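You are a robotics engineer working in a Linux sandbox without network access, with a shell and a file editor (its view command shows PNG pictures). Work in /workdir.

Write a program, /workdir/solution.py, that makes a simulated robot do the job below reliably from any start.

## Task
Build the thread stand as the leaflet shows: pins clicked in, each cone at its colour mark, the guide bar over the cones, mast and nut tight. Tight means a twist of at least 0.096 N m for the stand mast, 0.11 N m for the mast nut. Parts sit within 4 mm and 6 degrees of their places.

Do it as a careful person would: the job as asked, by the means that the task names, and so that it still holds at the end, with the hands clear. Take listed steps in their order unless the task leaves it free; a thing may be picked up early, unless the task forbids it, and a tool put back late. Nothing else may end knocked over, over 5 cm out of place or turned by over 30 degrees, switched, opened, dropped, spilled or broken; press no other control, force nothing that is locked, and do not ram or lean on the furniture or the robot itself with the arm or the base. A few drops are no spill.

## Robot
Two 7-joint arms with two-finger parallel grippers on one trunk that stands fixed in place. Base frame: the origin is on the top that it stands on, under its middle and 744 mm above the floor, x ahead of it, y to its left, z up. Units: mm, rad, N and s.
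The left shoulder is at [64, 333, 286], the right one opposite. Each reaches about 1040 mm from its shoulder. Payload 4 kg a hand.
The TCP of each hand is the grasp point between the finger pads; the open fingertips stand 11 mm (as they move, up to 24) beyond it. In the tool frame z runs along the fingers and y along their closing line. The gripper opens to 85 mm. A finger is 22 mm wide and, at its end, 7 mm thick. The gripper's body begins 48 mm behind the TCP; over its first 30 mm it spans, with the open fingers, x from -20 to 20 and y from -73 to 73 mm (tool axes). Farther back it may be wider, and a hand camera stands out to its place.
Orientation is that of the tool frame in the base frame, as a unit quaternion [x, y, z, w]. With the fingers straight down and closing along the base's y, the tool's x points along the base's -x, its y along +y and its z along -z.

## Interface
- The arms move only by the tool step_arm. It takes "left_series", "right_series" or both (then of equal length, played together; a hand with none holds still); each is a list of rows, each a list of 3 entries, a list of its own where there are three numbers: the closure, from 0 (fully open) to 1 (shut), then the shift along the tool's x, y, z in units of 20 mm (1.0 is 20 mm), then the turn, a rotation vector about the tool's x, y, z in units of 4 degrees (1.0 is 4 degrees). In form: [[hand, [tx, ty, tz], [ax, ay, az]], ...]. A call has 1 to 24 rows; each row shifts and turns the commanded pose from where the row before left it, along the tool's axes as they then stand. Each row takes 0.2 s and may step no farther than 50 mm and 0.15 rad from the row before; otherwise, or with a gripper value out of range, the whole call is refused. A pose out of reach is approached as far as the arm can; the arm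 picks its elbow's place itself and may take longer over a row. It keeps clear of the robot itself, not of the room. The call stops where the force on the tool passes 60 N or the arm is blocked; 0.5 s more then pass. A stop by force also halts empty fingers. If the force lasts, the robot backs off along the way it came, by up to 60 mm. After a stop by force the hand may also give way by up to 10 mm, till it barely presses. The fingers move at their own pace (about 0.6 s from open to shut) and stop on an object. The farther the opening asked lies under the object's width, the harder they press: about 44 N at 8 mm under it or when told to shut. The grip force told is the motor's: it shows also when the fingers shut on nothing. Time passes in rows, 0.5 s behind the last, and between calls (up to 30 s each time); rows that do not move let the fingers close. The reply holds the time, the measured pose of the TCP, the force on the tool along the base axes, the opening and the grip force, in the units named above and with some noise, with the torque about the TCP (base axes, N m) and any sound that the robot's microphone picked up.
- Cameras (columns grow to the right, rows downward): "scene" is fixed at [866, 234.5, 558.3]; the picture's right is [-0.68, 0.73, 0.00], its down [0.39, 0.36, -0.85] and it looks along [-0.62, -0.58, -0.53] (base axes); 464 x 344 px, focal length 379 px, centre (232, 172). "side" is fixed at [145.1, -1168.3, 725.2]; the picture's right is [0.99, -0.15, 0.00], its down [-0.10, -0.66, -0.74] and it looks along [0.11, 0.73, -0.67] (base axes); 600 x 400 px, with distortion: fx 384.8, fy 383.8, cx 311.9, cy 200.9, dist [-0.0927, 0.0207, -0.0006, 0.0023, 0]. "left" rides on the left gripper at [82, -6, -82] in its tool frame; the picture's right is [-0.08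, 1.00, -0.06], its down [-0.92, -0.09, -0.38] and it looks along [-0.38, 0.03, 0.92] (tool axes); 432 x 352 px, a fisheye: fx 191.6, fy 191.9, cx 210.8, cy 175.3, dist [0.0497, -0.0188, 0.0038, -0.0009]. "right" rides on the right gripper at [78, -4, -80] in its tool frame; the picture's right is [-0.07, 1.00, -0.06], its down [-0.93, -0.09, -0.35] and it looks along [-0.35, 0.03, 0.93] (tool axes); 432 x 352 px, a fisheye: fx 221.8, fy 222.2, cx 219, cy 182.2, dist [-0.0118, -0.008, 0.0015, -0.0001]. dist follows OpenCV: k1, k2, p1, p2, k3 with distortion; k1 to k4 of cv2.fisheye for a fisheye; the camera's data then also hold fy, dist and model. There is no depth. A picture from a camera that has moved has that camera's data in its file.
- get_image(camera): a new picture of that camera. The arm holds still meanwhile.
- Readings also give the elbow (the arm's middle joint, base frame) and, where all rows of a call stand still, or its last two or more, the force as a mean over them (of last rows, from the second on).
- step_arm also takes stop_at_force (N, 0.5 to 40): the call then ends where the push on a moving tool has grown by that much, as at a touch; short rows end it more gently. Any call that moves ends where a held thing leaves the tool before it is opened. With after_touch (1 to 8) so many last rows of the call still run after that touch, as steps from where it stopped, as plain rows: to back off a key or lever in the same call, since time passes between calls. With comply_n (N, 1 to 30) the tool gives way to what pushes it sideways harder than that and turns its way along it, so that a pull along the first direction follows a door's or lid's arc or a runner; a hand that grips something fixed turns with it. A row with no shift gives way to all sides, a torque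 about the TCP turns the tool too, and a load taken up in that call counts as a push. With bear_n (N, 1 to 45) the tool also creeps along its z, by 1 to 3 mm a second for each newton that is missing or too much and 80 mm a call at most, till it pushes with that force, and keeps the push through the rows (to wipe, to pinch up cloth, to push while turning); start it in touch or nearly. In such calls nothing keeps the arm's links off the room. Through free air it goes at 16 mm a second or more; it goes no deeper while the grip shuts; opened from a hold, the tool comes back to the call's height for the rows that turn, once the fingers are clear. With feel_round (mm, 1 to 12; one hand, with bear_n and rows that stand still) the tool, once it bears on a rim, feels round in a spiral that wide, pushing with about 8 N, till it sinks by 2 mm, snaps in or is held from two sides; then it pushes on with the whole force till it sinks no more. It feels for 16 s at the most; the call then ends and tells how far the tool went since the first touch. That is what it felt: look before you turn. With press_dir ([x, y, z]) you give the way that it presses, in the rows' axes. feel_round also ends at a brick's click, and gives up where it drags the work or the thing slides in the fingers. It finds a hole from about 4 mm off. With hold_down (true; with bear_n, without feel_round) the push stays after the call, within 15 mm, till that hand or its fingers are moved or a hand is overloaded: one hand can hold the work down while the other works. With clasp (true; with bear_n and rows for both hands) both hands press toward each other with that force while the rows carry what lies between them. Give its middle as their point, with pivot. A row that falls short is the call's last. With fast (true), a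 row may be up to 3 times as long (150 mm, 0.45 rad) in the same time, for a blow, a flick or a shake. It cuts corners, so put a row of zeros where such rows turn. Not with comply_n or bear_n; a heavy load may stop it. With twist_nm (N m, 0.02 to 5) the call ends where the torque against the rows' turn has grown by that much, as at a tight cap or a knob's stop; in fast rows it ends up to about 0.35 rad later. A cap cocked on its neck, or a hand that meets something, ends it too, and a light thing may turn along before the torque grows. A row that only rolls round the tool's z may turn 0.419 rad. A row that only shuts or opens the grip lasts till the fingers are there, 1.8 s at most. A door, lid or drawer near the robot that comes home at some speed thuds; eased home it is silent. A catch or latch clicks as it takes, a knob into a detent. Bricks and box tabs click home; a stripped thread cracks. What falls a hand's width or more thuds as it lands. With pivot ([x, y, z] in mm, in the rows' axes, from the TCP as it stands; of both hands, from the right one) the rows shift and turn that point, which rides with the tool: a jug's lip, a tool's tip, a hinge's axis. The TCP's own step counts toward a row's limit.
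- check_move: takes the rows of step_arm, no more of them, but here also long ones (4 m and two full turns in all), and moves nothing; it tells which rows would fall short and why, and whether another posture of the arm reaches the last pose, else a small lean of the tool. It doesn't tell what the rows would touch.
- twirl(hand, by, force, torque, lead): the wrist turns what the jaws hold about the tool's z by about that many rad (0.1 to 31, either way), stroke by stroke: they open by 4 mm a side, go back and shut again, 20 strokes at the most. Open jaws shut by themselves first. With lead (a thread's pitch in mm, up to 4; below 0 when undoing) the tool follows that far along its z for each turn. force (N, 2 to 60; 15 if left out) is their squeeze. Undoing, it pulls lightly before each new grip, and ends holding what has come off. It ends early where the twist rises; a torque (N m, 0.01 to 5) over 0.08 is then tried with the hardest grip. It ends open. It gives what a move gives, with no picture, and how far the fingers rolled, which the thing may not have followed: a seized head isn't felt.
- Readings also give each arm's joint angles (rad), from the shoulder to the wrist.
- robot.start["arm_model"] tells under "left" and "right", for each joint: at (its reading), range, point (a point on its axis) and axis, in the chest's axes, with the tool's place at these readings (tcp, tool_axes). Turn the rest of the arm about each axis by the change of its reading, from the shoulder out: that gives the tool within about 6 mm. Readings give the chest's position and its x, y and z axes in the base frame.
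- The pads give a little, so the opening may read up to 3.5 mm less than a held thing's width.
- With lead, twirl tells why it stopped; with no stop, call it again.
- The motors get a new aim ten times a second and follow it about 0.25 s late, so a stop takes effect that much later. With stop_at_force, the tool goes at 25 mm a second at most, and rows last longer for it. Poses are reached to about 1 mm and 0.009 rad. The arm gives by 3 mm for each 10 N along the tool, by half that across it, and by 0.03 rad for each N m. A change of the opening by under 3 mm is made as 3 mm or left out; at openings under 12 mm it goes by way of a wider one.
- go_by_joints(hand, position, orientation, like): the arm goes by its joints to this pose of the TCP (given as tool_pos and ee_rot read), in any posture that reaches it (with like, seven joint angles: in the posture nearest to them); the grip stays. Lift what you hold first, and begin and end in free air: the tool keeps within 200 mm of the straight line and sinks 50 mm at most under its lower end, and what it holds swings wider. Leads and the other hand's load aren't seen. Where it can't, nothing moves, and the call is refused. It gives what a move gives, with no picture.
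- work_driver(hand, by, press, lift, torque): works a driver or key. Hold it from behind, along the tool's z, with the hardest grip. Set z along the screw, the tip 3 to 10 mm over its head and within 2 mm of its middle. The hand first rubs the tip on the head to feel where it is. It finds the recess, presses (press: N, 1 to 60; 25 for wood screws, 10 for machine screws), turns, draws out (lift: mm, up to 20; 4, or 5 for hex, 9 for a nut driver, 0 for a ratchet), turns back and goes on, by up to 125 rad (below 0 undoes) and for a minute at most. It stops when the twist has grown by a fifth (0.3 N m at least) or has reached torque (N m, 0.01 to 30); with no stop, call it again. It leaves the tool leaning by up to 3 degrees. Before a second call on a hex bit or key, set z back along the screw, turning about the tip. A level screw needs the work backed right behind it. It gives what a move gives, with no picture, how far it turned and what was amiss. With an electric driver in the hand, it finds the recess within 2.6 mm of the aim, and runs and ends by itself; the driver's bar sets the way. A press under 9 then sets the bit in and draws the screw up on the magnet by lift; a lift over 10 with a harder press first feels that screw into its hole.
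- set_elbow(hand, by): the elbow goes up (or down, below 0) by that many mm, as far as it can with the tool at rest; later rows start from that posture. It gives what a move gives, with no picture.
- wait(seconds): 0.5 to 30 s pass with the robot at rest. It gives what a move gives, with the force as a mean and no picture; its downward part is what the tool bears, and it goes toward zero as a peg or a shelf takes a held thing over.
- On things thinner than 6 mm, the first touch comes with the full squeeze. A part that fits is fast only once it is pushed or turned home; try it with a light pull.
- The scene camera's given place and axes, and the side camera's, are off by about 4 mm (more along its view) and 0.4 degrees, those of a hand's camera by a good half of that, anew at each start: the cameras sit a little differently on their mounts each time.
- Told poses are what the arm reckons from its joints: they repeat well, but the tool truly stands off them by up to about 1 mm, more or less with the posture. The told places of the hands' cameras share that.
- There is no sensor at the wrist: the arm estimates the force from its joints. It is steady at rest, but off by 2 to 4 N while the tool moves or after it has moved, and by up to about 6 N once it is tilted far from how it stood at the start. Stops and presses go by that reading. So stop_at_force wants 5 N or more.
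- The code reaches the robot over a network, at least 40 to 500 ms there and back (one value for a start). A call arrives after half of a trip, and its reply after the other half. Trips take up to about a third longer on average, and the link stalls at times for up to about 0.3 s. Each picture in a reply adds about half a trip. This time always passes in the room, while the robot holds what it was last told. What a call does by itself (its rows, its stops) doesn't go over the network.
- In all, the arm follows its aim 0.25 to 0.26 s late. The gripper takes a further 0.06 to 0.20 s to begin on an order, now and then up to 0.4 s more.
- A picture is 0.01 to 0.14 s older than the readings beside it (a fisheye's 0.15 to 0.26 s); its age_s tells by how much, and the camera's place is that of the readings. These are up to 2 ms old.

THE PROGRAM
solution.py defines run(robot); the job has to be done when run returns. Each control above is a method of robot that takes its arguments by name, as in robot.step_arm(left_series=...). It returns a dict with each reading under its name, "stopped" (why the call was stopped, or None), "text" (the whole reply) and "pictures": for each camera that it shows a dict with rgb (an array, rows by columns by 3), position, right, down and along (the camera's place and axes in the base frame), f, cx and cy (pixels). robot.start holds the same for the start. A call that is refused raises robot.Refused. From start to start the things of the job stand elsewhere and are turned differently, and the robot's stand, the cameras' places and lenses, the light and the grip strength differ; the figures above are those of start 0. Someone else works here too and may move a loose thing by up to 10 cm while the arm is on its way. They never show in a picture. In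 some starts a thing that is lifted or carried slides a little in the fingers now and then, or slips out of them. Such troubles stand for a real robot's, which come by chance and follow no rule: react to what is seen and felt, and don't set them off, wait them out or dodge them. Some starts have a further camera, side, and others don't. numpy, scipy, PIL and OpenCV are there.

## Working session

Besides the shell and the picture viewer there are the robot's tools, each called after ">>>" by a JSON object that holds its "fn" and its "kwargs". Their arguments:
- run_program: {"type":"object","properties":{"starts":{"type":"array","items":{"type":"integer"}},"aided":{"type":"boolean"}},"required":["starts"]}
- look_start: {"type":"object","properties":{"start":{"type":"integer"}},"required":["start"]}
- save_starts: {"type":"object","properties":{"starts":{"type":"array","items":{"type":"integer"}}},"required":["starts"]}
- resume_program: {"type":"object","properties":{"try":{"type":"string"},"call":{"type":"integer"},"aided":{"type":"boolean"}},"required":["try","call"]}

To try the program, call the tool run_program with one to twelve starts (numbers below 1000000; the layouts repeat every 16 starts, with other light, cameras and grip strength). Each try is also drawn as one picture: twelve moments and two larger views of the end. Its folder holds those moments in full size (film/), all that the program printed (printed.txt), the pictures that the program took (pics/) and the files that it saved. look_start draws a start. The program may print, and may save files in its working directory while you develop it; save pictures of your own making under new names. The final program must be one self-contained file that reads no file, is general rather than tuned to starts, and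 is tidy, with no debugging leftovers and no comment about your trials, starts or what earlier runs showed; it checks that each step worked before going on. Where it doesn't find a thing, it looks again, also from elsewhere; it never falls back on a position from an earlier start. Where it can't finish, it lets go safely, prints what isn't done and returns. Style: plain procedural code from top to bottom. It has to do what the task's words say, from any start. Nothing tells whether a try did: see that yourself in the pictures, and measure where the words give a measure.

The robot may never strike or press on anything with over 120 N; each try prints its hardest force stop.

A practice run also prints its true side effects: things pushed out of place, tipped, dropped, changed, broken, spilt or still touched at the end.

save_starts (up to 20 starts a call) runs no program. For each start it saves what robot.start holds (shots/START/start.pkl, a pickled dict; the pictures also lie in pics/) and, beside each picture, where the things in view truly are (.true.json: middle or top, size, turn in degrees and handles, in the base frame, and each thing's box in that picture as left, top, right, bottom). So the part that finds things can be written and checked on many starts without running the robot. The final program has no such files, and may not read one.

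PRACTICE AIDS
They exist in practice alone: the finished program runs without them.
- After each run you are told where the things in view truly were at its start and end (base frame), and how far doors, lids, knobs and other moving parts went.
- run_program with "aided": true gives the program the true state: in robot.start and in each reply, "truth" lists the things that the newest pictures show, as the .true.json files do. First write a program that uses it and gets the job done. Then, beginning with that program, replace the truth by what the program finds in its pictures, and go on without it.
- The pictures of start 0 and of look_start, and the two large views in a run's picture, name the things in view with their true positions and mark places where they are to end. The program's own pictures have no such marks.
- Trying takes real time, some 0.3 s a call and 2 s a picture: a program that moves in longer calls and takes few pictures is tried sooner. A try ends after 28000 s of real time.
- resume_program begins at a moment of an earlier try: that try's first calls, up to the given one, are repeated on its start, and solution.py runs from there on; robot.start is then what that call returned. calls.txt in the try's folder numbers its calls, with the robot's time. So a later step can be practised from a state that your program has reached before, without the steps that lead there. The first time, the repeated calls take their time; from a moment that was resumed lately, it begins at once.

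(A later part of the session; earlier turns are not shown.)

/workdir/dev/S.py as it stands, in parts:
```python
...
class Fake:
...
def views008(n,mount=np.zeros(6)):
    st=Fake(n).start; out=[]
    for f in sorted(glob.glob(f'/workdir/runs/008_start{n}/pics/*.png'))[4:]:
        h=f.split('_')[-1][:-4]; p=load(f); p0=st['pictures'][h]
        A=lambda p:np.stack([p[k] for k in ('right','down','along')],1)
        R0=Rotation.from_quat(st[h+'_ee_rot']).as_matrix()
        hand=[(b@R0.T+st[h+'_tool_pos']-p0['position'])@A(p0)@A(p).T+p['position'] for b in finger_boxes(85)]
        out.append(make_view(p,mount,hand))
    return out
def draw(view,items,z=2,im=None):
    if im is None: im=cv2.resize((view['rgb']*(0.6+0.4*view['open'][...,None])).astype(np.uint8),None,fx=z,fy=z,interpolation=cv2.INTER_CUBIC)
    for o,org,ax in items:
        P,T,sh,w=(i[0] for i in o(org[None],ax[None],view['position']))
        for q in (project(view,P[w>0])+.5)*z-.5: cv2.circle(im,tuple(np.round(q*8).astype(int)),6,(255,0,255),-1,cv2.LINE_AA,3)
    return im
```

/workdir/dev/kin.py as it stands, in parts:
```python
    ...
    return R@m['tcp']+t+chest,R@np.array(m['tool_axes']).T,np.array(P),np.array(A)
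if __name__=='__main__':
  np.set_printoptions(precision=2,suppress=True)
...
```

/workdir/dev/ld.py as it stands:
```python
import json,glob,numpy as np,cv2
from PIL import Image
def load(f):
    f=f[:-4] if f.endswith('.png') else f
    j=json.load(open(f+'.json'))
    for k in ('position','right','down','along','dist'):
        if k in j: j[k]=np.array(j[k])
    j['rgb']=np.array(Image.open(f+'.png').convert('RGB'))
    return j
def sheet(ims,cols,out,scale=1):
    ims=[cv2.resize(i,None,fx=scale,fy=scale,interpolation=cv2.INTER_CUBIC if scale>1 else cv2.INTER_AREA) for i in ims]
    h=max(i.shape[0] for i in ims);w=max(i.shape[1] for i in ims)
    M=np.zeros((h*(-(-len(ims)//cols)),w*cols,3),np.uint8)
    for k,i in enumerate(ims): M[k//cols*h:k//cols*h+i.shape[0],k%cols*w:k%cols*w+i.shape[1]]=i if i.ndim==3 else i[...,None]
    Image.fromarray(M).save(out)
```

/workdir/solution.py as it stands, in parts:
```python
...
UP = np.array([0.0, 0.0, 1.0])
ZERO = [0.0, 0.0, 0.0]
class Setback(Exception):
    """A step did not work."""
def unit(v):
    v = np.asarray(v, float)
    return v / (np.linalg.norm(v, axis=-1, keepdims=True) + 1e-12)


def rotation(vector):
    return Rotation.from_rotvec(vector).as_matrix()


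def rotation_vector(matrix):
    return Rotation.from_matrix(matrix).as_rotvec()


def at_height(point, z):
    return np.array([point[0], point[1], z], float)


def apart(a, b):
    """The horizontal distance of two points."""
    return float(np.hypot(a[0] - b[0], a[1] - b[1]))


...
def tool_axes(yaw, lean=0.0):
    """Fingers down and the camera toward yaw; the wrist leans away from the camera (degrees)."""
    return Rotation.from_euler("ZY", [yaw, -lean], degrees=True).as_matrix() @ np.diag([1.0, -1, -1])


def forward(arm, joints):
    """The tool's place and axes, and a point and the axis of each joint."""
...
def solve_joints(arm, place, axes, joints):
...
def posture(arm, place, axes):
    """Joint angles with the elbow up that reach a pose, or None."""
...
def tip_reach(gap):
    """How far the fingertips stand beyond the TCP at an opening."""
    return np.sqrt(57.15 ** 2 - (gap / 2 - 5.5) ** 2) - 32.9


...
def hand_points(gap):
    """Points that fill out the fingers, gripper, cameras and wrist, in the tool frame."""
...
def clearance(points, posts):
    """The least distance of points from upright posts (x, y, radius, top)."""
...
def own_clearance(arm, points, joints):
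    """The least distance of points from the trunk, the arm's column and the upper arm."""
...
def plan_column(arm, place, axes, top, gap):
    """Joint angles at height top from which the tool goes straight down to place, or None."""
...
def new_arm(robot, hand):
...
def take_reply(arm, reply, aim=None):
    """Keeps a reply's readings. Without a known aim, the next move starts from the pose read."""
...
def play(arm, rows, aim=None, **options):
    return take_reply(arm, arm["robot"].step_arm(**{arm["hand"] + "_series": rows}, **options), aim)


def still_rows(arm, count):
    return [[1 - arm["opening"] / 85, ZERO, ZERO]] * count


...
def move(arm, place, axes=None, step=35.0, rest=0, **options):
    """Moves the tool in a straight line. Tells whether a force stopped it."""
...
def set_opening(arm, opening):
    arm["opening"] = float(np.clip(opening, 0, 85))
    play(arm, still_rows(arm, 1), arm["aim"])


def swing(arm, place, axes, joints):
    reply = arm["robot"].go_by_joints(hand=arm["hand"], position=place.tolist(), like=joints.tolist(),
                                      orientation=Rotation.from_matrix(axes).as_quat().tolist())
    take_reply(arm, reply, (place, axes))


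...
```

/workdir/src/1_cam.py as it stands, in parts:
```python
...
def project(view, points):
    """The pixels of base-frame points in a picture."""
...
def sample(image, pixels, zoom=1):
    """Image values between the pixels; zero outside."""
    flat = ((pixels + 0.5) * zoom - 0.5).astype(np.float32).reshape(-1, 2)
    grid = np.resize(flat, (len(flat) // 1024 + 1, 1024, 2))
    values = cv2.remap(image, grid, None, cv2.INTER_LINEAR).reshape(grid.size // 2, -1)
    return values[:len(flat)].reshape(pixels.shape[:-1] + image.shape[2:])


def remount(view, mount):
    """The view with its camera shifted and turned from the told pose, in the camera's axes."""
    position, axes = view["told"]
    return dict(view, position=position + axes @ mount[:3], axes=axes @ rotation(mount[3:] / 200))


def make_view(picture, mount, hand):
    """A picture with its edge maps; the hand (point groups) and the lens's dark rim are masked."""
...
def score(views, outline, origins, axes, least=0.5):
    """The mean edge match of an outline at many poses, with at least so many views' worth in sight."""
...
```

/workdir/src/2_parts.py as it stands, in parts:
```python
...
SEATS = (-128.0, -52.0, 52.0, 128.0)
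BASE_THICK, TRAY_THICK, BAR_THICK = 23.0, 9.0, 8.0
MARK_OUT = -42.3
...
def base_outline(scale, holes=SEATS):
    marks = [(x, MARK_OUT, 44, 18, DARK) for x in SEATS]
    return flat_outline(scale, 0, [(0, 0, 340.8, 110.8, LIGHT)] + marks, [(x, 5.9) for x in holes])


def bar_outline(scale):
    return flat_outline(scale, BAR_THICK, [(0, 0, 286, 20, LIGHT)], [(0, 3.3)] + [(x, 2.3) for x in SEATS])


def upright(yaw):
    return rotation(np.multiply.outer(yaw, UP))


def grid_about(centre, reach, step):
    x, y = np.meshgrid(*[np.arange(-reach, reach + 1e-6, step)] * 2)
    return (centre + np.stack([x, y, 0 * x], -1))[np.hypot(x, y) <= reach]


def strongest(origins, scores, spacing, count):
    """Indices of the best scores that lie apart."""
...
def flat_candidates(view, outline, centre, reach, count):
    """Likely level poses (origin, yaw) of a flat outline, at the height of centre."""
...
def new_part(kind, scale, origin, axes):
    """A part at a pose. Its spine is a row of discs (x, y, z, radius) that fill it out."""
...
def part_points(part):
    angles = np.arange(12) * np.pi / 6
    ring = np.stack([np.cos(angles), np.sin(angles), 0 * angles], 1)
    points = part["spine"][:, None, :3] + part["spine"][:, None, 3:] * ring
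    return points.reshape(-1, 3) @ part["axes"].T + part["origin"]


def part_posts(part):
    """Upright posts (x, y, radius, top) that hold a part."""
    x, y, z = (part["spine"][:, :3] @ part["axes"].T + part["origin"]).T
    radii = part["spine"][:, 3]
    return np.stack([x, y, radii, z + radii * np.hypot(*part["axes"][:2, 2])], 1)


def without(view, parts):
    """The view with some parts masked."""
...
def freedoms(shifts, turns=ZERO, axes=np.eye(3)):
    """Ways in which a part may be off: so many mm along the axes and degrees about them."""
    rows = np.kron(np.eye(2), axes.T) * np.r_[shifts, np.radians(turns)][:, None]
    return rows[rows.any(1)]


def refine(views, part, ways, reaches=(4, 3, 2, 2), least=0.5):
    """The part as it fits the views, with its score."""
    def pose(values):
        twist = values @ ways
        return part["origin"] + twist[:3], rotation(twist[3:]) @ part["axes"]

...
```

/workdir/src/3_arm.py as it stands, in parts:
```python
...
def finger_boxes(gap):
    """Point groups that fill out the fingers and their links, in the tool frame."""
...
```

```bash
cd /workdir && sed -i 's/\[(0, 0, 286, 20, LIGHT)\], \[(0, 3.3)\] + \[(x, 2.3)/[(0, 0, 287, 20.8, LIGHT)], [(0, 2.6)] + [(x, 2.2)/' src/2_parts.py && cat > src/4_plan.py <<'E'


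# ---------------------------------------------------------------- paths and grips

# Per kind: the width where it is gripped and the height of the fingertips' middle over its foot.
# Flat parts are gripped as low as the fingers go.
GRIPS = {"mast": (16, 166), "pin": (12, 70), "pad": (54, 0), "holder": (28, 33), "cone": (43, 76),
         "bar": (20, 0), "nut": (28, 0)}
# Per kind: the height of its foot over the base where it meets its mate, where the hand lets go
# of it at the lowest, and where it is home.
LEVELS = {"mast": (17, 0, 0), "pin": (0, -9, -15), "pad": (80, 0, 0), "holder": (80, 9, 9), "cone": (80, 9, 9),
          "bar": (200, 180, 180), "nut": (200, 188, 188)}
SCREWED = ("mast", "nut")
SLIDING = ("pad", "holder", "cone")
FINGER_PLAY = 14


def carried(job, place=None, axes=None):
    """The part in the fingers, with the tool where it is or at another pose."""
    arm, held = job["arm"], job["held"]
    place, axes = (arm["place"], arm["axes"]) if place is None else (place, axes)
    return dict(held, origin=place + axes @ held["origin"], axes=axes @ held["axes"])


def obstacles(job, but=None):
    return np.vstack([job["leaflet"]] + [part_posts(part) for part in job["loose"] + job["built"] if part is not but])


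def room(job, points, posts):
    """The least distance of points from the posts and from the base's height."""
    near = np.all((posts[:, :2] > points[:, :2].min(0) - 70) & (posts[:, :2] < points[:, :2].max(0) + 70), 1)
    return clearance(points[points[:, 2] < posts[:, 3].max() + 30], posts[near]) if points[:, 2].min() < 290 else 99.0


def highest(arm, place, axes, joints, top):
    """Joint angles for the tool straight above place, at height top or as near to it as it gets."""
    for z in np.linspace(place[2], max(top, place[2]), 7)[1:]:
        higher = solve_joints(arm, at_height(place, z), axes, joints)
        if higher is None or higher[3] < 0.25:
            break
        joints = higher
    return joints


def travel(job, place, axes):
    """Takes the tool to a pose in free air: up, over the things in the way, and down."""
    arm, posts = job["arm"], obstacles(job)
    goal = posture(arm, place, axes)
    if goal is None:
        raise Setback("a pose is out of reach")
    body = hand_points(arm["gap"])
    if job["held"]:
        body = np.vstack([body, part_points(job["held"])])
    for top in np.arange(min(arm["place"][2], place[2]), 520, 25):
        first, last = highest(arm, arm["place"], arm["axes"], arm["joints"], top), highest(arm, place, axes, goal, top)
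        gaps = []
        for joints in np.linspace(first, last, 25):
            tcp, turned = forward(arm, joints)[:2]
            points = body @ turned.T + tcp
            gaps.append(min(room(job, points, posts), points[:, 2].min() - job["base"]["origin"][2] - 10,
                            own_clearance(arm, points, joints) + 15))
        if min(gaps) > 15:
            break
    else:
        raise Setback("there is no free way")
    log("travel", place, "top", top, first, last)  # DEV
    move(arm, at_height(arm["place"], forward(arm, first)[0][2]))
    for joints in np.linspace(first, last, int(np.abs(last - first).max() / 1.3) + 2)[1:]:
        swing(arm, *forward(arm, joints)[:2], joints)
    if move(arm, place, axes):
        raise Setback("the arm met something on its way")


def grip_offset(job, kind, axes):
    """From an upright part's foot to the TCP that grips it."""
    width, height = job["scale"] * np.array(GRIPS[kind])
    lowest = 11 * (abs(axes[2, 0]) + abs(axes[2, 2])) + (2.5 if kind == "nut" else 1.3)
    return max(height, lowest) * UP - (tip_reach(width) - 11) * axes[:, 2]


def best_yaw(job, kind, foot, lean, yaws, posts, raises=(0,)):
    """The best way (cost, yaw, raise) to hold a part at foot, or so much higher, with a lean."""
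    arm, options = job["arm"], []
    opening = job["scale"] * GRIPS[kind][0] + FINGER_PLAY
    body = hand_points(opening)
    for yaw in yaws:
        axes = tool_axes(yaw, lean)
        outward = unit(at_height(foot - arm["shoulder"], 0)) @ upright(np.radians(yaw))[:, 0]
        for extra in raises:
            place = foot + extra * UP + grip_offset(job, kind, axes)
            gap = min(room(job, body @ axes.T + place, posts), 16)
            if gap > 3:
                options.append(((16 - gap) ** 2 / 8 + 0.5 * extra + 3 * (1 - outward), yaw, extra, place, axes))
            if gap > 12:
                break
    for cost, yaw, extra, place, axes in sorted(options, key=lambda option: option[0]):
        if plan_column(arm, place - 6 * UP, axes, place[2] + 110, opening) is not None:
            return cost, yaw, extra
    return np.inf, 0, 0


def grip_yaws(kind, axes):
    heading = np.degrees(np.arctan2(axes[1, 0], axes[0, 0]))
    return heading + np.arange(0, 360, 180 if kind == "bar" else 15)


def on_base(job, seat, height):
    return job["base"]["origin"] + job["scale"] * job["base"]["axes"] @ [seat, 0, height]


def plan_put(job, kind, seat, lean):
    return best_yaw(job, kind, on_base(job, seat, LEVELS[kind][1]), lean, grip_yaws(kind, job["base"]["axes"]),
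                    obstacles(job), range(0, 57, 8) if kind in SLIDING else (0,))


def plan_take(job, part, seat):
    """The tool's axes for a grip that suits both the part's place and its seat."""
    kind, best = part["kind"], (np.inf, 0, 0)
    for lean in [0] if kind in SCREWED else sorted(range(-40, 41, 8), key=abs):
        cost = 0.3 * abs(lean)
        if cost < best[0]:
            cost += plan_put(job, kind, seat, lean)[0]
        if cost < best[0]:
            more, yaw, _ = best_yaw(job, kind, part["origin"], lean, grip_yaws(kind, part["axes"]), obstacles(job, part))
            best = min(best, (cost + more, yaw, lean))
    log("plan", kind, seat, best)  # DEV
    if best[0] == np.inf:
        raise Setback(f"no grip suits the {kind}")
    return best[1:]
E
cat > src/5_see.py <<'E'


# ---------------------------------------------------------------- finding things

# Per kind: how many there are and the least score of a real one.
KIT = {"cone": (4, 0.3), "pad": (4, 0.33), "holder": (4, 0.3), "bar": (1, 0.52), "mast": (1, 0.33),
       "nut": (1, 0.3), "pin": (4, 0.22)}


def look(arm):
    play(arm, still_rows(arm, 1), arm["aim"])
    picture = arm["robot"].get_image(camera=arm["hand"])["pictures"][arm["hand"]]
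    keep_view(arm, picture)  # DEV
    return make_view(picture, arm["mount"], [box @ arm["axes"].T + arm["place"] for box in finger_boxes(arm["gap"])])


def look_from(job, poses):
    """Views from those of the poses that the arm can get to."""
    views = []
    for place, axes in poses:
        try:
            travel(job, place, axes)
            views.append(look(job["arm"]))
        except (Setback, job["arm"]["robot"].Refused) as why:
            log("no view", place, why)  # DEV
            continue
    return views


def overlook(arm, point, height):
    """A tool pose that has the camera above a point, or as near to that as is easy."""
    way = at_height(point - arm["shoulder"], 0)
    place = arm["shoulder"] + unit(way) * np.clip(np.linalg.norm(way) - 80, 170, 640)
    return at_height(place, height), tool_axes(np.degrees(np.arctan2(way[1], way[0])))


def fit_base(views, origin, yaw, scale, spread, reaches):
    """The base as it fits the views. The spread is of x, y, z, yaw and scale (mm at its ends), and the mount."""
    def scene(values):
        return [(remount(view, values[5:]), base_outline(scale + values[4] / 170), origin + values[:3],
                 upright(yaw + values[3] / 170)) for view in views]

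    values = fit(scene, spread, reaches)
    _, outline, origin, axes = scene(values)[0]
    match = score([item[0] for item in scene(values)], outline, origin[None], axes[None], 0.8)[0]
    return {"score": match, "origin": origin, "axes": axes, "outline": outline, "yaw": yaw + values[3] / 170,
            "scale": scale + values[4] / 170, "mount": values[5:]}


def search_base(view, centre, reach):
    found = [fit_base([view], origin, yaw, 0.96, [10, 10, 8, 10, 3] + [0.01] * 6, (5, 4, 3, 2))
             for origin, yaw in flat_candidates(view, base_outline(0.96), centre, reach, 6)]
    return max(found, key=lambda base: base["score"])


def find_base(robot):
    """Both hands look over the table; gives the arm next to the base, and the base."""
    arms = sorted((new_arm(robot, hand) for hand in ("left", "right")), key=lambda arm: -abs(arm["place"][1]))
    for x, y in ((300, 420), (220, 560), (330, 330)):
        found = []
        for arm in arms:
            place = np.array([x, y * np.sign(arm["shoulder"][1]), 370.0])
            swing(arm, place, tool_axes(0), posture(arm, place, tool_axes(0)))
            found.append(search_base(look(arm), at_height(place, 15), 450))
        base = max(found, key=lambda base: base["score"])
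        if base["score"] > 0.42:
            return min(arms, key=lambda arm: apart(arm["shoulder"], base["origin"])), base
    raise Setback("the base was not found")


def measure_base(job):
    """Looks at the base from all sides, which gives its place and size and the camera's true mount."""
    base = job["base"]
    views = look_from(job, [overlook(job["arm"], on_base(job, 0, 0) - 100 * base["axes"][:, 1], 280)])
    if views:
        base = search_base(views[0], base["origin"], 130)
    outward = np.degrees(base["yaw"]) - 90
    views += look_from(job, [(base["origin"] + base["axes"] @ [0, -out, high], tool_axes(outward + yaw, lean))
                             for yaw, lean, out, high in ((150, 25, 20, 115), (90, 0, 80, 125), (0, -15, 20, 135),
                                                          (0, -40, 0, 105), (-90, 0, 80, 125), (-150, 25, 20, 115))])
    base = fit_base(views, base["origin"], base["yaw"], base["scale"], [20, 20, 8, 20, 5, 3, 3, 3, 1, 1, 1],
                    (12, 8, 6, 4, 3, 2, 2, 2))
    log("base", {k: v for k, v in base.items() if k not in ("outline", "axes")})  # DEV
    if base["score"] < 0.45:
        raise Setback("the base could not be measured")
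    job.update(base=base, scale=base["scale"])
    job["arm"]["mount"] = base["mount"]
    views = [remount(view, base["mount"]) for view in views]
    job["marks"] = {seat: colour_at(views, lambda eye: on_base(job, seat, 0) + base["scale"] * MARK_OUT * base["axes"][:, 1])
                    for seat in SEATS}


def colour_at(views, spot):
    """The shares of red, green and blue at the point spot(eye)."""
    colours = [np.ones(3) / 3]
    for view in views:
        pixel = project(view, spot(view["position"])[None])
        if sample(view["open"], pixel)[0] > 0.9:
            rgb = sample(view["rgb"], pixel)[0] + 1
            colours += [rgb / rgb.sum()] * 2
    return np.median(colours, 0)


def detect(job, views, kind, centre, reach, count):
    """Upright parts of a kind on the tray about centre, the clearest first."""
    floor = at_height(centre, on_base(job, 0, TRAY_THICK - BASE_THICK)[2])
    part, least = new_part(kind, job["scale"], floor, np.eye(3)), 0.6 * len(views)
    if kind == "bar":
        found = [refine(views, dict(part, origin=origin - BAR_THICK * UP, axes=upright(yaw)),
                        freedoms([5, 5, 4], [0, 2, 2], upright(yaw)), (6, 4, 3, 2, 2), least)
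                 for view in views[:2]
                 for origin, yaw in flat_candidates(view, part["outline"], floor + 14 * UP, reach, 3)]
    else:
        grid = grid_about(floor, reach, 3.0)
        scores = score(views, part["outline"], grid, np.broadcast_to(np.eye(3), (len(grid), 3, 3)), least)
        ways = freedoms([5, 5, 0.5], [0.6, 0.6, 0] if kind in ("pin", "mast") else ZERO)
        found = [refine(views, dict(part, origin=grid[i]), ways, (3, 2, 2), least)
                 for i in strongest(grid, scores, 12, count + 4)]
    return sorted(found, key=lambda part: -part["score"])


def overlap(part, other):
    return clearance(part_posts(part)[:1, [0, 1, 3]] - 5 * UP, part_posts(other)) < 3


def survey(job, centre):
    """Looks at a tray from three sides and notes the loose parts there."""
    arm, axes = job["arm"], job["base"]["axes"]
    poses = [overlook(arm, centre + axes @ [x, y, 0], job["base"]["origin"][2] + 245)
             for x, y in ((-80, -60), (0, 65), (80, -60))]
    views = look_from(job, sorted(poses, key=lambda pose: apart(pose[0], arm["place"])))
    if not views:
        raise Setback("the tray cannot be looked at")
    job["loose"] = [part for part in job["loose"] if apart(part["origin"], centre) > 250]
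    for kind, (count, least) in KIT.items():
        missing = count - sum(part["kind"] == kind for part in job["loose"] + job["built"])
        found = detect(job, views, kind, centre, 240, missing) if missing else []
        log("detect", kind, np.array([part["score"] for part in found]))  # DEV
        for part in found:
            if missing and part["score"] > least and not any(overlap(part, other) for other in job["loose"] + job["built"]):
                part["colour"] = colour_at(views, lambda eye: part["origin"] + job["scale"] * (
                    70 * UP + 21 * unit(at_height(eye - part["origin"], 0))))
                job["loose"].append(part)
                missing -= 1
    log("loose", [(part["kind"], part["origin"]) for part in job["loose"]])  # DEV


def track_stand(job, view):
    """Follows the stand if it has shifted."""
    hiding = job["built"] + job["loose"] + ([carried(job)] if job["held"] else [])
    old = job["base"]
    new = refine([without(view, hiding)], old, freedoms([4, 4, 0], [0, 0, 1.5]), (8, 5, 3, 2, 2), 0.15)
    log("stand", new["score"], new["origin"] - old["origin"], np.degrees(rotation_vector(new["axes"] @ old["axes"].T)[2]))  # DEV
    if new["score"] < 0.3:
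        raise Setback("the stand is not where it was")
    turn = new["axes"] @ old["axes"].T
    for part in job["built"]:
        part.update(origin=new["origin"] + turn @ (part["origin"] - old["origin"]), axes=turn @ part["axes"])
    job["base"] = new
E
cat > src/6_job.py <<'E'


# ---------------------------------------------------------------- the job

STEPS = [("mast", 0.0)] + [(kind, SEATS[i]) for kind in ("pin", "pad", "holder", "cone") for i in (1, 2, 0, 3)] + [
    ("bar", 0.0), ("nut", 0.0)]
TIGHT = {"mast": 0.15, "nut": 0.14}


def steer(arm, point, target, **options):
    """Brings a point that rides with the tool to target, allowing for the arm's present lag."""
    return move(arm, arm["aim"][0] + target - arm["place"] - arm["axes"] @ point, **options)


def choose(job, kind, seat):
    parts = [part for part in job["loose"] if part["kind"] == kind]
    if kind == "cone":
        parts = [part for part in parts if seat == min(SEATS, key=lambda x: np.linalg.norm(job["marks"][x] - part["colour"]))]
    if not parts:
        raise Setback(f"no {kind} is in sight")
    return max(parts, key=lambda part: part["score"])


def take(job, part, seat):
    """Picks a part up."""
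    arm, kind = job["arm"], part["kind"]
    width, height = job["scale"] * GRIPS[kind][0], part["spine"][-1, 2]
    yaw, lean = plan_take(job, part, seat)
    axes = tool_axes(yaw, lean)
    hover = height - job["scale"] * GRIPS[kind][1] + 25
    set_opening(arm, width + FINGER_PLAY)
    travel(job, part["origin"] + grip_offset(job, kind, axes) + hover * UP, axes)

    view = look(arm)
    ways = freedoms([3, 3, 0.5], [0, 0.3, 1], part["axes"]) if kind == "bar" else freedoms([3, 3, 0])
    seen = refine([view], part, ways, (6, 4, 3, 2, 2), 0.3)
    log("hover", kind, seen["score"], seen["origin"] - part["origin"]); show(view, seen)  # DEV
    if seen["score"] < 0.2:
        raise Setback(f"the {kind} is not where it was")
    part.update(seen)
    if kind == "bar":
        axes = tool_axes(min(grip_yaws(kind, part["axes"]), key=lambda other: -np.cos(np.radians(other - yaw))), lean)
    tilt = rotation(np.cross(UP, part["axes"][:, 2]))
    place, axes = part["origin"] + tilt @ grip_offset(job, kind, axes), tilt @ axes
    move(arm, place + (hover - 8) * UP, axes)
    if steer(arm, ZERO, place, stop_at_force=10):
        raise Setback(f"the fingers met something above the {kind}")
    job["held"] = dict(part, origin=(part["origin"] - arm["place"]) @ arm["axes"] * [1, 0, 1],
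                       axes=arm["axes"].T @ part["axes"], lean=lean)
    job["loose"] = [other for other in job["loose"] if other is not part]
    set_opening(arm, width - 10)
    move(arm, place + 30 * UP, step=15)
    log("gap", arm["gap"], width)  # DEV
    if abs(arm["gap"] + 1.5 - width) > 4:
        job["held"] = None
        raise Setback(f"the {kind} is not in the fingers")


def check_grip(job, view):
    """Sees how the part sits in the fingers."""
    arm, part = job["arm"], carried(job)
    if arm["gap"] < job["scale"] * GRIPS[part["kind"]][0] - 7:
        job["held"] = None
        raise Setback(f"the {part['kind']} slipped from the fingers")
    seen = refine([view], part, freedoms([1, 0.5, 0], [0, 0, part["kind"] == "bar"], arm["axes"]), (5, 4, 3, 3), 0.2)
    free = refine([view], part, freedoms([3, 1, 3], [1, 3, 0], arm["axes"]), (5, 4, 3, 3), 0.2)  # DEV
    log("held", seen["score"], (seen["origin"] - part["origin"]) @ arm["axes"], "free", free["score"], (free["origin"] - part["origin"]) @ arm["axes"], np.degrees(rotation_vector(free["axes"] @ part["axes"].T)) @ arm["axes"]); show(view, seen, job["base"])  # DEV
    if seen["score"] > 0.2:
        job["held"].update(origin=(seen["origin"] - arm["place"]) @ arm["axes"], axes=arm["axes"].T @ seen["axes"])


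def put(job, seat):
    """Lowers the part in the fingers onto its mate."""
    arm, held = job["arm"], job["held"]
    kind = held["kind"]
    entry, lowest, home = LEVELS[kind]
    cost, yaw, extra = plan_put(job, kind, seat, held["lean"])
    log("put", cost, yaw, extra)  # DEV
    axes = tool_axes(yaw, held["lean"])
    axes = rotation(np.cross(axes @ held["axes"][:, 2], UP)) @ axes
    travel(job, on_base(job, seat, entry + 30) - axes @ held["origin"], axes)
    view = look(arm)
    track_stand(job, view)
    check_grip(job, view)
    for height in (entry + 12, entry + 7, entry + 3):
        steer(arm, held["origin"], on_base(job, seat, height))
    log("off", carried(job)["origin"] - on_base(job, seat, entry))  # DEV
    steer(arm, held["origin"], on_base(job, seat, lowest) + extra * UP, stop_at_force=8)
    depth = on_base(job, seat, entry)[2] - carried(job)["origin"][2]
    log("depth", depth, "over home", carried(job)["origin"] - on_base(job, seat, home))  # DEV
    show(look(arm), carried(job))  # DEV
    if depth < 4:
        raise Setback(f"the {kind} did not go on")
    if kind in SCREWED:
        screw(job)
    job["built"].append(dict(held, origin=on_base(job, seat, home), axes=job["base"]["axes"], seat=seat))
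    job["held"] = None
    set_opening(arm, job["scale"] * GRIPS[kind][0] + FINGER_PLAY)
    top = max(post[3] for part in job["built"] if part["seat"] == seat for post in part_posts(part))
    move(arm, at_height(arm["place"], top + 45))
    if kind == "pin":
        press(job, seat)
    view = look(arm)
    track_stand(job, view)
    seen = refine([view], job["built"][-1], freedoms([1, 1, 4]), (6, 4, 3, 2, 2), 0.3)
    log("placed", seen["score"], seen["origin"] - job["built"][-1]["origin"]); show(view, seen)  # DEV


def screw(job):
    arm, kind = job["arm"], job["held"]["kind"]
    for _ in range(5):
        reply = take_reply(arm, arm["robot"].twirl(hand=arm["hand"], by=31, force=30, torque=TIGHT[kind], lead=1.0))
        if reply["stopped"]:
            return
    raise Setback(f"the {kind} does not get tight")


def press(job, seat):
    """Presses a pin home with the shut fingertips."""
    arm, posts, top = job["arm"], obstacles(job, job["built"][-1]), on_base(job, seat, 80)
    body, options = hand_points(0), []
    for lean in sorted(range(-24, 25, 4), key=abs):
        for yaw in range(0, 360, 15):
            axes = tool_axes(yaw, lean)
            place = top - tip_reach(0) * axes[:, 2] - 15 * UP
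            gap = min(room(job, body @ axes.T + place, posts), 16)
            turn = np.linalg.norm(rotation_vector(axes.T @ arm["axes"]))
            if gap > 3:
                options.append(((16 - gap) ** 2 / 8 + abs(lean) + turn, place, axes))
    for _, place, axes in sorted(options, key=lambda option: option[0]):
        if plan_column(arm, place, axes, place[2] + 50, 0) is not None:
            break
    else:
        raise Setback("the pin's top is out of reach")
    log("press", np.degrees(np.arccos(-axes[2, 2])))  # DEV
    set_opening(arm, 0)
    travel(job, place + 35 * UP, axes)
    tip = tip_reach(0) * UP
    steer(arm, tip, top - 15 * UP, stop_at_force=40, step=2)
    log("pressed", arm["place"] + arm["axes"] @ tip - top, arm["sounds"][-1:])  # DEV
    move(arm, place + 50 * UP)
    set_opening(arm, 40)


def run(robot):
    arm, base = find_base(robot)
    job = {"arm": arm, "base": base, "scale": base["scale"], "loose": [], "built": [], "held": None,
           "leaflet": [(*(base["origin"] + base["axes"] @ [x, 245, 0])[:2], 50, 270) for x in range(-150, 151, 50)]}
    measure_base(job)
    log("marks", job["marks"])  # DEV
    job["trays"] = [job["base"]["origin"] + job["base"]["axes"] @ [x, -30, 0] for x in (-330, 330)]
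    for centre in job["trays"]:
        survey(job, centre)
    for kind, seat in STEPS:
        for attempt in range(2):
            log("=====", kind, seat, attempt); keep_job(job, kind, seat)  # DEV
            try:
                if not job["held"]:
                    take(job, choose(job, kind, seat), seat)
                put(job, seat)
                break
            except (Setback, robot.Refused) as why:
                print(kind, seat, why)
                log("SETBACK", why)  # DEV
                move(arm, arm["place"] + 60 * UP)
                if not job["held"]:
                    set_opening(arm, 85)
                    for centre in job["trays"]:
                        survey(job, centre)
        else:
            print("Not done:", kind, seat)
            return
    move(arm, arm["place"] + 60 * UP)
E
cat > src/9_dev.py <<'E'


import pickle  # DEV
np.set_printoptions(precision=2, suppress=True, linewidth=200, legacy="1.25")
DEVS = {"views": 0, "jobs": 0, "shows": 0}
def log(*a):
    with open("log.txt", "a") as f: print(*[round(float(x), 2) if isinstance(x, (float, np.floating)) else x for x in a], file=f)
def trace(arm, r):
    if arm["robot"].__class__.__name__ == "Fake": return
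    h = arm["hand"]
    extra = [l for l in r["text"].split("\n") if not l.startswith(("left", "right", "chest", "clock"))]
    log("   .", r["clock"], h[0], r[h + "_tool_pos"], "F", r[h + "_wrist_force"], "g", r[h + "_finger_gap"], r[h + "_finger_force"], "q", arm["joints"].round(1), *extra)
def strip(x):
    if isinstance(x, dict): return {k: strip(v) for k, v in x.items() if k not in ("robot", "outline")}
    if isinstance(x, list): return [strip(v) for v in x]
    return x
def dump(tag, x):
    with open("dev.pkl", "ab") as f: pickle.dump((tag, x), f)
def keep_view(arm, picture):
    log("  view", DEVS["views"]); DEVS["views"] += 1
    dump("view", (strip(arm), strip(DEVS.get("job"))))
def keep_job(job, kind, seat):
    DEVS["job"] = job
    dump("job", (kind, seat, strip(job)))
def show(view, *parts):
    dump("show", (DEVS["views"] - 1, strip(list(parts))))
E
cat > dev/build.sh <<'E'
cd /workdir && cat src/[0-9]*.py "$@" > solution.py && python -m py_compile solution.py && rm -rf __pycache__
E
sh dev/build.sh; python -c "import numpy; print(numpy.__version__)"; ls runs/008_start0
```

```text
2.3.5
calls.txt
film
film.png
log.txt
pics
printed.txt
solution.py
```

>>> {"fn": "run_program", "kwargs": {"starts": [9,1,4]}}

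```text
start 9: the program ran to its end; ended at 624 s after 326 calls; force stops 0; side effects: none; picture: runs/009_start9/film.png
truly, at the start (base frame, mm): thread stand base middle [303.0, -620.0, 9.0], turned 85.0 degrees; felt pad middle [380.0, -956.0, 3.0], turned -87.0 degrees; cone holder middle [320.0, -1001.0, 19.0], turned 78.0 degrees; blue thread cone middle [427.0, -249.0, 46.0], turned 50.0 degrees; felt pad middle [375.0, -872.0, 3.0], turned -87.0 degrees; cone holder middle [283.0, -951.0, 19.0], turned -69.0 degrees; white thread cone middle [439.0, -313.0, 46.0], turned 97.0 degrees; felt pad middle [459.0, -951.0, 3.0], turned -87.0 degrees; cone holder middle [292.0, -896.0, 19.0], turned 160.0 degrees; red thread cone middle [364.0, -306.0, 46.0], turned -146.0 degrees; felt pad middle [455.0, -868.0, 3.0], turned -87.0 degrees; cone holder middle [314.0, -828.0, 19.0], turned 139.0 degrees; yellow thread cone middle [338.0, -228.0, 46.0], turned -24.0 degrees; thread guide bar middle [345.0, -155.0, 10.0], turned 170.0 degrees; spool pin middle [271.0, -1018.0, 43.0], turned 55.0 degrees; spool pin middle [247.0, -951.0, 43.0], turned 40.0 degrees
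truly, at the end (base frame, mm): thread stand base middle [303.0, -620.0, 9.0], turned 85.0 degrees; felt pad middle [373.0, -946.0, 3.0], turned 89.0 degrees; cone holder middle [320.0, -1001.0, 19.0], turned 78.0 degrees; blue thread cone middle [427.0, -249.0, 46.0], turned 50.0 degrees; felt pad middle [375.0, -872.0, 3.0], turned -87.0 degrees; cone holder middle [283.0, -951.0, 19.0], turned -69.0 degrees; white thread cone middle [439.0, -313.0, 46.0], turned 97.0 degrees; felt pad middle [459.0, -951.0, 3.0], turned -87.0 degrees; cone holder middle [292.0, -896.0, 19.0], turned 160.0 degrees; red thread cone middle [364.0, -306.0, 46.0], turned -146.0 degrees; felt pad middle [455.0, -868.0, 3.0], turned -87.0 degrees; cone holder middle [314.0, -828.0, 19.0], turned 139.0 degrees; yellow thread cone middle [338.0, -228.0, 46.0], turned -24.0 degrees; thread guide bar middle [345.0, -155.0, 10.0], turned 170.0 degrees; spool pin middle [315.0, -502.0, 42.0], turned 125.0 degrees; spool pin middle [308.0, -573.0, 45.0], turned 49.0 degrees
pad -52.0 the pad is not in the fingers
pad -52.0 the pad is not in the fingers
Not done: pad -52.0

start 1: the program ran to its end; ended at 641 s after 350 calls; force stops 0; side effects: none; picture: runs/009_start1/film.png
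truly, at the start (base frame, mm): thread stand base middle [223.0, -400.0, 13.0], turned 86.0 degrees; felt pad middle [271.0, -756.0, 7.0], turned -90.0 degrees; cone holder middle [202.0, -794.0, 24.0], turned -68.0 degrees; blue thread cone middle [363.0, -108.0, 52.0], turned 142.0 degrees; felt pad middle [270.0, -667.0, 7.0], turned -90.0 degrees; cone holder middle [191.0, -716.0, 24.0], turned 67.0 degrees; white thread cone middle [366.0, -18.0, 52.0], turned 10.0 degrees; felt pad middle [355.0, -755.0, 7.0], turned -90.0 degrees; cone holder middle [198.0, -668.0, 24.0], turned 148.0 degrees; red thread cone middle [272.0, -49.0, 52.0], turned 10.0 degrees; felt pad middle [354.0, -667.0, 7.0], turned -90.0 degrees; cone holder middle [192.0, -607.0, 24.0], turned 75.0 degrees; yellow thread cone middle [285.0, -139.0, 52.0], turned 44.0 degrees; thread guide bar middle [244.0, 27.0, 15.0], turned -167.0 degrees; spool pin middle [153.0, -805.0, 50.0], turned -179.0 degrees; spool pin middle [131.0, -744.0, 50.0], turned 0.0 degrees
truly, at the end (base frame, mm): thread stand base middle [223.0, -400.0, 13.0], turned 86.0 degrees; felt pad middle [220.0, -451.0, 21.0], turned -108.0 degrees; cone holder middle [202.0, -794.0, 24.0], turned -68.0 degrees; blue thread cone middle [363.0, -108.0, 52.0], turned 142.0 degrees; felt pad middle [275.0, -630.0, 7.0], turned 25.0 degrees; cone holder middle [191.0, -716.0, 24.0], turned 67.0 degrees; white thread cone middle [366.0, -18.0, 52.0], turned 10.0 degrees; felt pad middle [355.0, -755.0, 7.0], turned -90.0 degrees; cone holder middle [198.0, -668.0, 24.0], turned 148.0 degrees; red thread cone middle [272.0, -49.0, 52.0], turned 10.0 degrees; felt pad middle [354.0, -667.0, 7.0], turned -90.0 degrees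; cone holder middle [192.0, -607.0, 24.0], turned 75.0 degrees; yellow thread cone middle [285.0, -139.0, 52.0], turned 44.0 degrees; thread guide bar middle [244.0, 27.0, 15.0], turned -167.0 degrees; spool pin middle [215.0, -526.0, 48.0], turned -154.0 degrees; spool pin middle [232.0, -275.0, 48.0], turned 87.0 degrees
pad 52.0 the pad is not in the fingers
pad 52.0 the pad is not in the fingers
Not done: pad 52.0

start 4: the program ran to its end; ended at 585 s after 327 calls; force stops 0; side effects: none; picture: runs/009_start4/film.png
truly, at the start (base frame, mm): thread stand base middle [197.0, 309.0, 16.0], turned 98.0 degrees; felt pad middle [289.0, -53.0, 11.0], turned -80.0 degrees; cone holder middle [254.0, -105.0, 26.0], turned -92.0 degrees; blue thread cone middle [272.0, 536.0, 53.0], turned -169.0 degrees; felt pad middle [274.0, 30.0, 11.0], turned -80.0 degrees; cone holder middle [236.0, -37.0, 26.0], turned 111.0 degrees; white thread cone middle [205.0, 621.0, 53.0], turned -174.0 degrees; felt pad middle [368.0, -39.0, 11.0], turned -80.0 degrees; cone holder middle [212.0, 17.0, 26.0], turned 28.0 degrees; red thread cone middle [282.0, 601.0, 53.0], turned -21.0 degrees; felt pad middle [353.0, 44.0, 11.0], turned -80.0 degrees; cone holder middle [210.0, 63.0, 26.0], turned -86.0 degrees; yellow thread cone middle [212.0, 552.0, 53.0], turned -140.0 degrees; thread guide bar middle [191.0, 696.0, 18.0], turned -4.0 degrees; spool pin middle [167.0, -124.0, 51.0], turned -143.0 degrees; spool pin middle [156.0, -65.0, 51.0], turned 30.0 degrees
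truly, at the end (base frame, mm): thread stand base middle [197.0, 309.0, 16.0], turned 98.0 degrees; felt pad middle [289.0, -43.0, 11.0], turned -75.0 degrees; cone holder middle [254.0, -105.0, 26.0], turned -92.0 degrees; blue thread cone middle [272.0, 536.0, 53.0], turned -169.0 degrees; felt pad middle [274.0, 30.0, 11.0], turned -80.0 degrees; cone holder middle [236.0, -37.0, 26.0], turned 111.0 degrees; white thread cone middle [205.0, 621.0, 53.0], turned -174.0 degrees; felt pad middle [368.0, -39.0, 11.0], turned -80.0 degrees; cone holder middle [212.0, 17.0, 26.0], turned 28.0 degrees; red thread cone middle [282.0, 601.0, 53.0], turned -21.0 degrees; felt pad middle [330.0, 49.0, 11.0], turned -113.0 degrees; cone holder middle [210.0, 63.0, 26.0], turned -86.0 degrees; yellow thread cone middle [212.0, 552.0, 53.0], turned -140.0 degrees; thread guide bar middle [191.0, 696.0, 18.0], turned -4.0 degrees; spool pin middle [180.0, 428.0, 49.0], turned -31.0 degrees; spool pin middle [190.0, 357.0, 49.0], turned 143.0 degrees
pad -52.0 the pad is not in the fingers
pad -52.0 the pad is not in the fingers
Not done: pad -52.0
```

```bash
cd /workdir && cat > dev/R.py <<'E'
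from S import *
import sys,os
class Run:
    def __init__(s,name):
        s.dir=f'/workdir/runs/{name}'; s.recs=[]
        with open(s.dir+'/dev.pkl','rb') as f:
            while True:
                try: s.recs.append(pickle.load(f))
                except EOFError: break
        s.vs=[x for t,x in s.recs if t=='view']; s.jobs=[x for t,x in s.recs if t=='job']; s.shows={}
        for t,x in s.recs:
            if t=='show': s.shows.setdefault(x[0],[]).extend(x[1])
        s.files=[f for f in sorted(glob.glob(s.dir+'/pics/*.png'),key=lambda f:int(f.split('/')[-1].split('_')[0])) if '/000_' not in f]
        s.scale=s.jobs[0][2]['scale'] if s.jobs else .96
    def part(s,p):
        if p is None: return None
        return dict(p,outline=new_part(p['kind'],s.scale,0,0)['outline'] if p.get('kind','base')!='base' else base_outline(s.scale))
    def job(s,i):
        arm,j=s.vs[i]; j=dict(j,arm=dict(arm,robot=Fake(0)))
        for k in('loose','built'): j[k]=[s.part(p) for p in j[k]]
        for k in('base','held'): j[k]=s.part(j[k])
        return j
    def view(s,i):
        arm=s.vs[i][0]
        return make_view(load(s.files[i]),arm['mount'],[b@arm['axes'].T+arm['place'] for b in finger_boxes(arm['gap'])])
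if __name__=='__main__':
    # R.py cols scale run:idx,idx,a-b[:raw] ...
    cols,scale=int(sys.argv[1]),float(sys.argv[2]);ims=[]
    for a in sys.argv[3:]:
        name,sel,*raw=a.split(':');r=Run(name.replace('/','_start'))
        for x in sel.split(','):
            for i in (range(int(x.split('-')[0]),int(x.split('-')[1])+1) if '-' in x else [int(x)]):
                v=r.view(i);im=cv2.resize(v['rgb'].astype(np.uint8),None,fx=2,fy=2,interpolation=cv2.INTER_CUBIC)
                if not raw: im=draw(v,[(r.part(p)['outline'],p['origin'],p['axes']) for p in r.shows.get(i,[])],2,im)
                cv2.putText(im,f'{name} {i}',(4,24),0,0.8,(0,255,0),2);ims.append(im)
    sheet(ims,cols,'/workdir/dev/a.png',scale/2)
E
grep -v '^   \.\|travel\|  view' runs/009_start1/log.txt | cut -c1-220 | sed -n '1,200p' | grep -v '^loose\|^detect' | head -90; ls runs/009_start1/pics | wc -l; grep -c ' view' runs/009_start1/log.txt
```

```text
base {'score': 0.7623279137652813, 'origin': array([ 223.44, -400.77,   17.63]), 'yaw': 1.5012366028408708, 'scale': 0.9763718320940665, 'mount': array([ 1.59,  0.52,  0.1 ,  0.04, -0.18, -0.59])}
marks {-128.0: array([0.26, 0.33, 0.41]), -52.0: array([0.35, 0.33, 0.33]), 52.0: array([0.56, 0.22, 0.22]), 128.0: array([0.42, 0.37, 0.2 ])}
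===== mast 0.0 0
plan mast 0.0 (0.029100701200651335, 60.00000912136121, 0)
hover mast 0.64 [-0.1   0.27  0.  ]
gap 15.6 15.62
put 0.01 341.01 0
stand 0.71 [-0.36  0.47  0.  ] 0.03
held 0.37 [-0.15 -0.3  -0.  ] free 0.45 [-1.41 -0.93  0.6 ] [ 0.32 -0.16 -0.  ]
off [ 0.51 -0.36  3.44]
depth 11.66 over home [-0.19  0.04  4.94]
stand 0.78 [ 0.28 -0.08  0.  ] 0.02
placed 0.55 [-0.46  0.1   0.2 ]
===== pin -52.0 0
plan pin -52.0 (5.472404444849531, 284.99994099674564, -8)
hover pin 0.58 [-0.1  -0.11  0.  ]
gap 11.8 11.72
put 3.07 311.06 0
stand 0.8 [-0.33 -0.32  0.  ] -0.02
held 0.52 [-0.11  0.31 -0.  ] free 0.51 [-0.9   0.25  0.2 ] [ 0.06 -0.44  0.  ]
off [ 0.28 -0.25  2.3 ]
depth 5.8 over home [0.38 0.05 8.84]
press 4.0
pressed [ 1.5  -1.02 -1.68] ['snap']
stand 0.81 [0.19 0.1  0.  ] 0.01
placed 0.49 [ 0.34  0.09 -1.61]
===== pin 52.0 0
plan pin 52.0 (7.694141131648268, 285.0000196015384, -24)
hover pin 0.5 [-0.2   0.14  0.  ]
gap 11.8 11.72
put 0.48 386.05 0
stand 0.75 [0.13 0.04 0.  ] -0.07
held 0.59 [ 0.83  0.02 -0.  ] free 0.63 [-0.64 -0.08  1.34] [ 0.07 -0.14  0.  ]
off [0.59 0.22 2.55]
depth 6.95 over home [-0.22  0.18  7.69]
press 12.0
pressed [ 1.31  0.18 -1.72] ['snap']
stand 0.79 [0.33 0.11 0.  ] 0.07
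placed 0.59 [-0.22  0.45 -1.06]
===== pin -128.0 0
plan pin -128.0 (0.010246625503378404, 284.9999102363253, 0)
hover pin 0.68 [-0.19 -0.21  0.  ]
gap 11.0 11.72
put 0.0 311.06 0
stand 0.8 [-0.65 -0.4   0.  ] -0.01
held 0.45 [ 0.04  0.04 -0.  ] free 0.47 [-1.69 -0.2   0.96] [ 0.15 -0.49  0.  ]
off [0.24 0.35 3.55]
depth 7.25 over home [ 0.07 -0.69  7.39]
press 0.0
pressed [ 1.29 -1.92 -1.73] ['snap']
stand 0.78 [-0.36  0.04  0.  ] 0.0
placed 0.46 [ 0.33 -0.22 -3.99]
===== pin 128.0 0
plan pin 128.0 (2.430699709383213, 285.0003488699946, -8)
hover pin 0.5 [-0.47 -0.35  0.  ]
gap 11.0 11.72
put 0.02 371.05 0
stand 0.78 [1.09 0.69 0.  ] -0.06
held 0.56 [0.6 0.  0. ] free 0.59 [-0.9  -0.35  0.67] [ 0.22 -0.63  0.  ]
off [-0.53  0.15  3.12]
depth 8.68 over home [ 0.45 -0.1   5.97]
press 8.0
pressed [ 2.98  1.26 -2.21] ['snap']
stand 0.77 [ 0.02 -0.25  0.  ] 0.08
placed 0.45 [-0.04  0.16 -2.04]
===== pad -52.0 0
plan pad -52.0 (17.006172412845178, 330.0, -8)
hover pad 0.46 [-0.48 -0.42  0.  ]
gap 51.3 52.72
put 14.1 311.07 16
stand 0.82 [-0.81 -0.22  0.  ] -0.07
held 0.31 [-0.74 -0.03  0.  ] free 0.35 [-1.38 -0.09  1.33] [0.24 0.73 0.  ]
off [ 0.27 -0.34  3.41]
depth 62.48 over home [ 0.03  0.28 15.63]
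stand 0.83 [0.26 0.08 0.  ] 0.0
placed 0.51 [0.52 0.04 0.47]
===== pad 52.0 0
plan pad 52.0 (19.029469018468227, 300.0, -24)
hover pad 0.36 [-0.16 -0.25  0.  ]
gap 42.6 52.72
SETBACK the pad is not in the fingers
===== pad 52.0 1
plan pad 52.0 (19.051194556663035, 315.0, -24)
hover pad 0.38 [-0.34 -0.28  0.  ]
gap 40.7 52.72
SETBACK the pad is not in the fingers
114
53
```

```bash
cd /workdir && grep -A28 '===== pad 52.0 0' runs/009_start1/log.txt | cut -c1-170 | head -22; for n in 4 9; do grep -A100 '===== pad' runs/009_start$n/log.txt | grep -B1 -A5 '^hover' | cut -c1-150 | head -8; grep 'plan pad' runs/009_start$n/log.txt; done; python dev/R.py 3 1.15 009/1:15-20,36-38
```

```text
===== pad 52.0 0
plan pad 52.0 (19.029469018468227, 300.0, -24)
   . 523.9 r [220.5, -452.2, 140.7] F [-1.0, 0.7, 0.4] g 66.9 0.0 q [-0.6  0.1  0.   2.4 -0.   0.8 -0.1] head pan, tilt: [-0.826, 1.051]
travel [ 272.05 -670.39   62.01] top 87.01 [-0.65  0.14  0.04  2.38 -0.04  0.76 -0.13] [-1.02  0.78  0.    1.54 -0.01  1.24 -0.02]
   . 525.0 r [220.5, -452.2, 140.7] F [-1.0, 0.7, 0.3] g 66.9 0.1 q [-0.6  0.1  0.   2.4 -0.   0.8 -0.1] head pan, tilt: [-0.826, 1.051]
   . 528.0 r [272.0, -670.7, 86.5] F [-0.3, 1.4, 1.0] g 66.9 0.0 q [-1.   0.8  0.   1.5 -0.   1.2  0. ] head pan, tilt: [-0.826, 1.051]
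   . 528.9 r [271.8, -670.6, 62.7] F [-1.9, 1.8, 0.6] g 66.9 0.1 q [-1.   0.8  0.   1.6 -0.   1.2  0. ] head pan, tilt: [-0.826, 1.051]
   . 529.8 r [272.1, -670.4, 62.6] F [-1.8, 1.9, 0.6] g 66.9 0.0 q [-1.   0.8  0.   1.6 -0.   1.2  0. ] head pan, tilt: [-0.826, 1.051]
  view 39
hover pad 0.36 [-0.16 -0.25  0.  ]
   . 531.1 r [272.2, -670.7, 53.6] F [-1.6, 1.7, 1.1] g 66.5 0.0 q [-1.   0.8  0.   1.6 -0.   1.2  0. ] head pan, tilt: [-0.826, 1.051]
   . 532.9 r [272.1, -670.3, 28.6] F [-1.3, 2.9, 1.8] g 66.5 0.0 q [-1.   0.9  0.   1.6 -0.   1.1  0. ] head pan, tilt: [-0.826, 1.051]
   . 534.0 r [271.8, -670.8, 32.3] F [-2.2, 3.5, 8.8] g 49.0 19.4 q [-1.   0.9  0.   1.6 -0.   1.1  0. ] head pan, tilt: [-0.826, 1.051]
   . 534.9 r [272.0, -670.7, 54.9] F [-1.1, 2.0, 1.2] g 42.6 0.1 q [-1.   0.8  0.   1.6 -0.   1.2  0. ] head pan, tilt: [-0.826, 1.051] stopped in row 2 (right hand): the
gap 42.6 52.72
SETBACK the pad is not in the fingers
   . 536.1 r [272.3, -670.8, 115.6] F [-0.2, 0.4, 0.0] g 42.6 0.0 q [-1.   0.7  0.   1.5 -0.   1.3  0. ] head pan, tilt: [-0.826, 1.051]
   . 537.4 r [272.3, -670.7, 115.1] F [-0.2, 0.4, -0.1] g 85.1 0.1 q [-1.   0.7  0.   1.5 -0.   1.3  0. ] head pan, tilt: [-0.826, 1.051]
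travel [ 251.15 -743.43  262.63] top 115.1 [-1.    0.74  0.04  1.52 -0.03  1.3   0.01] [-1.14  0.39  0.    1.52 -0.    1.24  0.  ]
   . 538.3 r [272.3, -670.7, 115.2] F [-0.2, 0.4, -0.1] g 85.1 0.2 q [-1.   0.7  0.   1.5 -0.   1.3  0. ] head pan, tilt: [-0.826, 1.051]
   . 540.1 r [250.5, -743.1, 263.5] F [-0.7, 2.7, 0.6] g 85.1 0.2 q [-1.1  0.4  0.1  1.5 -0.   1.2  0. ] head pan, tilt: [-0.826, 1.051]
   . 541.0 r [251.4, -742.9, 262.8] F [-0.6, 2.7, 0.6] g 85.1 0.1 q [-1.1  0.4  0.1  1.5 -0.   1.2  0. ] head pan, tilt: [-0.826, 1.051]
  view 35
hover pad 0.41 [-0.98  0.9   0.  ]
   . 484.3 l [354.8, 42.0, 56.6] F [-0.6, 0.8, -0.8] g 64.8 0.0 q [ 0.8  0.9 -0.   1.5  0.   1.2 -0. ]
   . 485.9 l [354.3, 42.1, 30.1] F [-0.6, 0.6, 0.2] g 64.8 0.0 q [ 0.8  0.9 -0.   1.5  0.   1.1 -0. ]
   . 486.9 l [355.0, 41.5, 30.8] F [-0.4, 0.1, 1.1] g 41.2 0.3 q [ 0.8  0.9 -0.   1.5  0.   1.2 -0. ]
   . 488.1 l [354.6, 41.8, 60.6] F [-1.0, 0.4, -3.1] g 40.8 0.3 q [ 0.8  0.8 -0.   1.5  0.   1.2 -0. ] stopped in row 3 (left hand): the held thing le
gap 40.8 50.77
--
plan pad -52.0 (16.01232194414424, 315.0, -24)
plan pad -52.0 (18.1954656256652, 15.0, -24)
  view 35
hover pad 0.58 [0.67 0.83 0.  ]
   . 515.4 r [378.9, -956.1, 48.0] F [0.6, 1.1, 1.5] g 64.1 0.2 q [-1.2  1.2 -0.   0.5 -0.1  1.4 -1.4]
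   . 517.1 r [378.7, -955.7, 22.9] F [0.4, 0.0, 1.7] g 64.1 0.1 q [-1.2  1.3 -0.   0.6 -0.1  1.3 -1.4]
   . 518.9 r [378.6, -955.8, 23.3] F [0.5, 0.0, 1.8] g 39.2 0.1 q [-1.2  1.3 -0.   0.6 -0.1  1.3 -1.4]
   . 520.0 r [379.2, -956.2, 53.4] F [0.8, 1.0, -0.8] g 39.2 0.2 q [-1.2  1.2  0.   0.5 -0.1  1.4 -1.4]
gap 39.2 50.2
--
plan pad -52.0 (18.135042301839338, 210.0, -8)
plan pad -52.0 (17.686876428815825, 15.0, -8)
```

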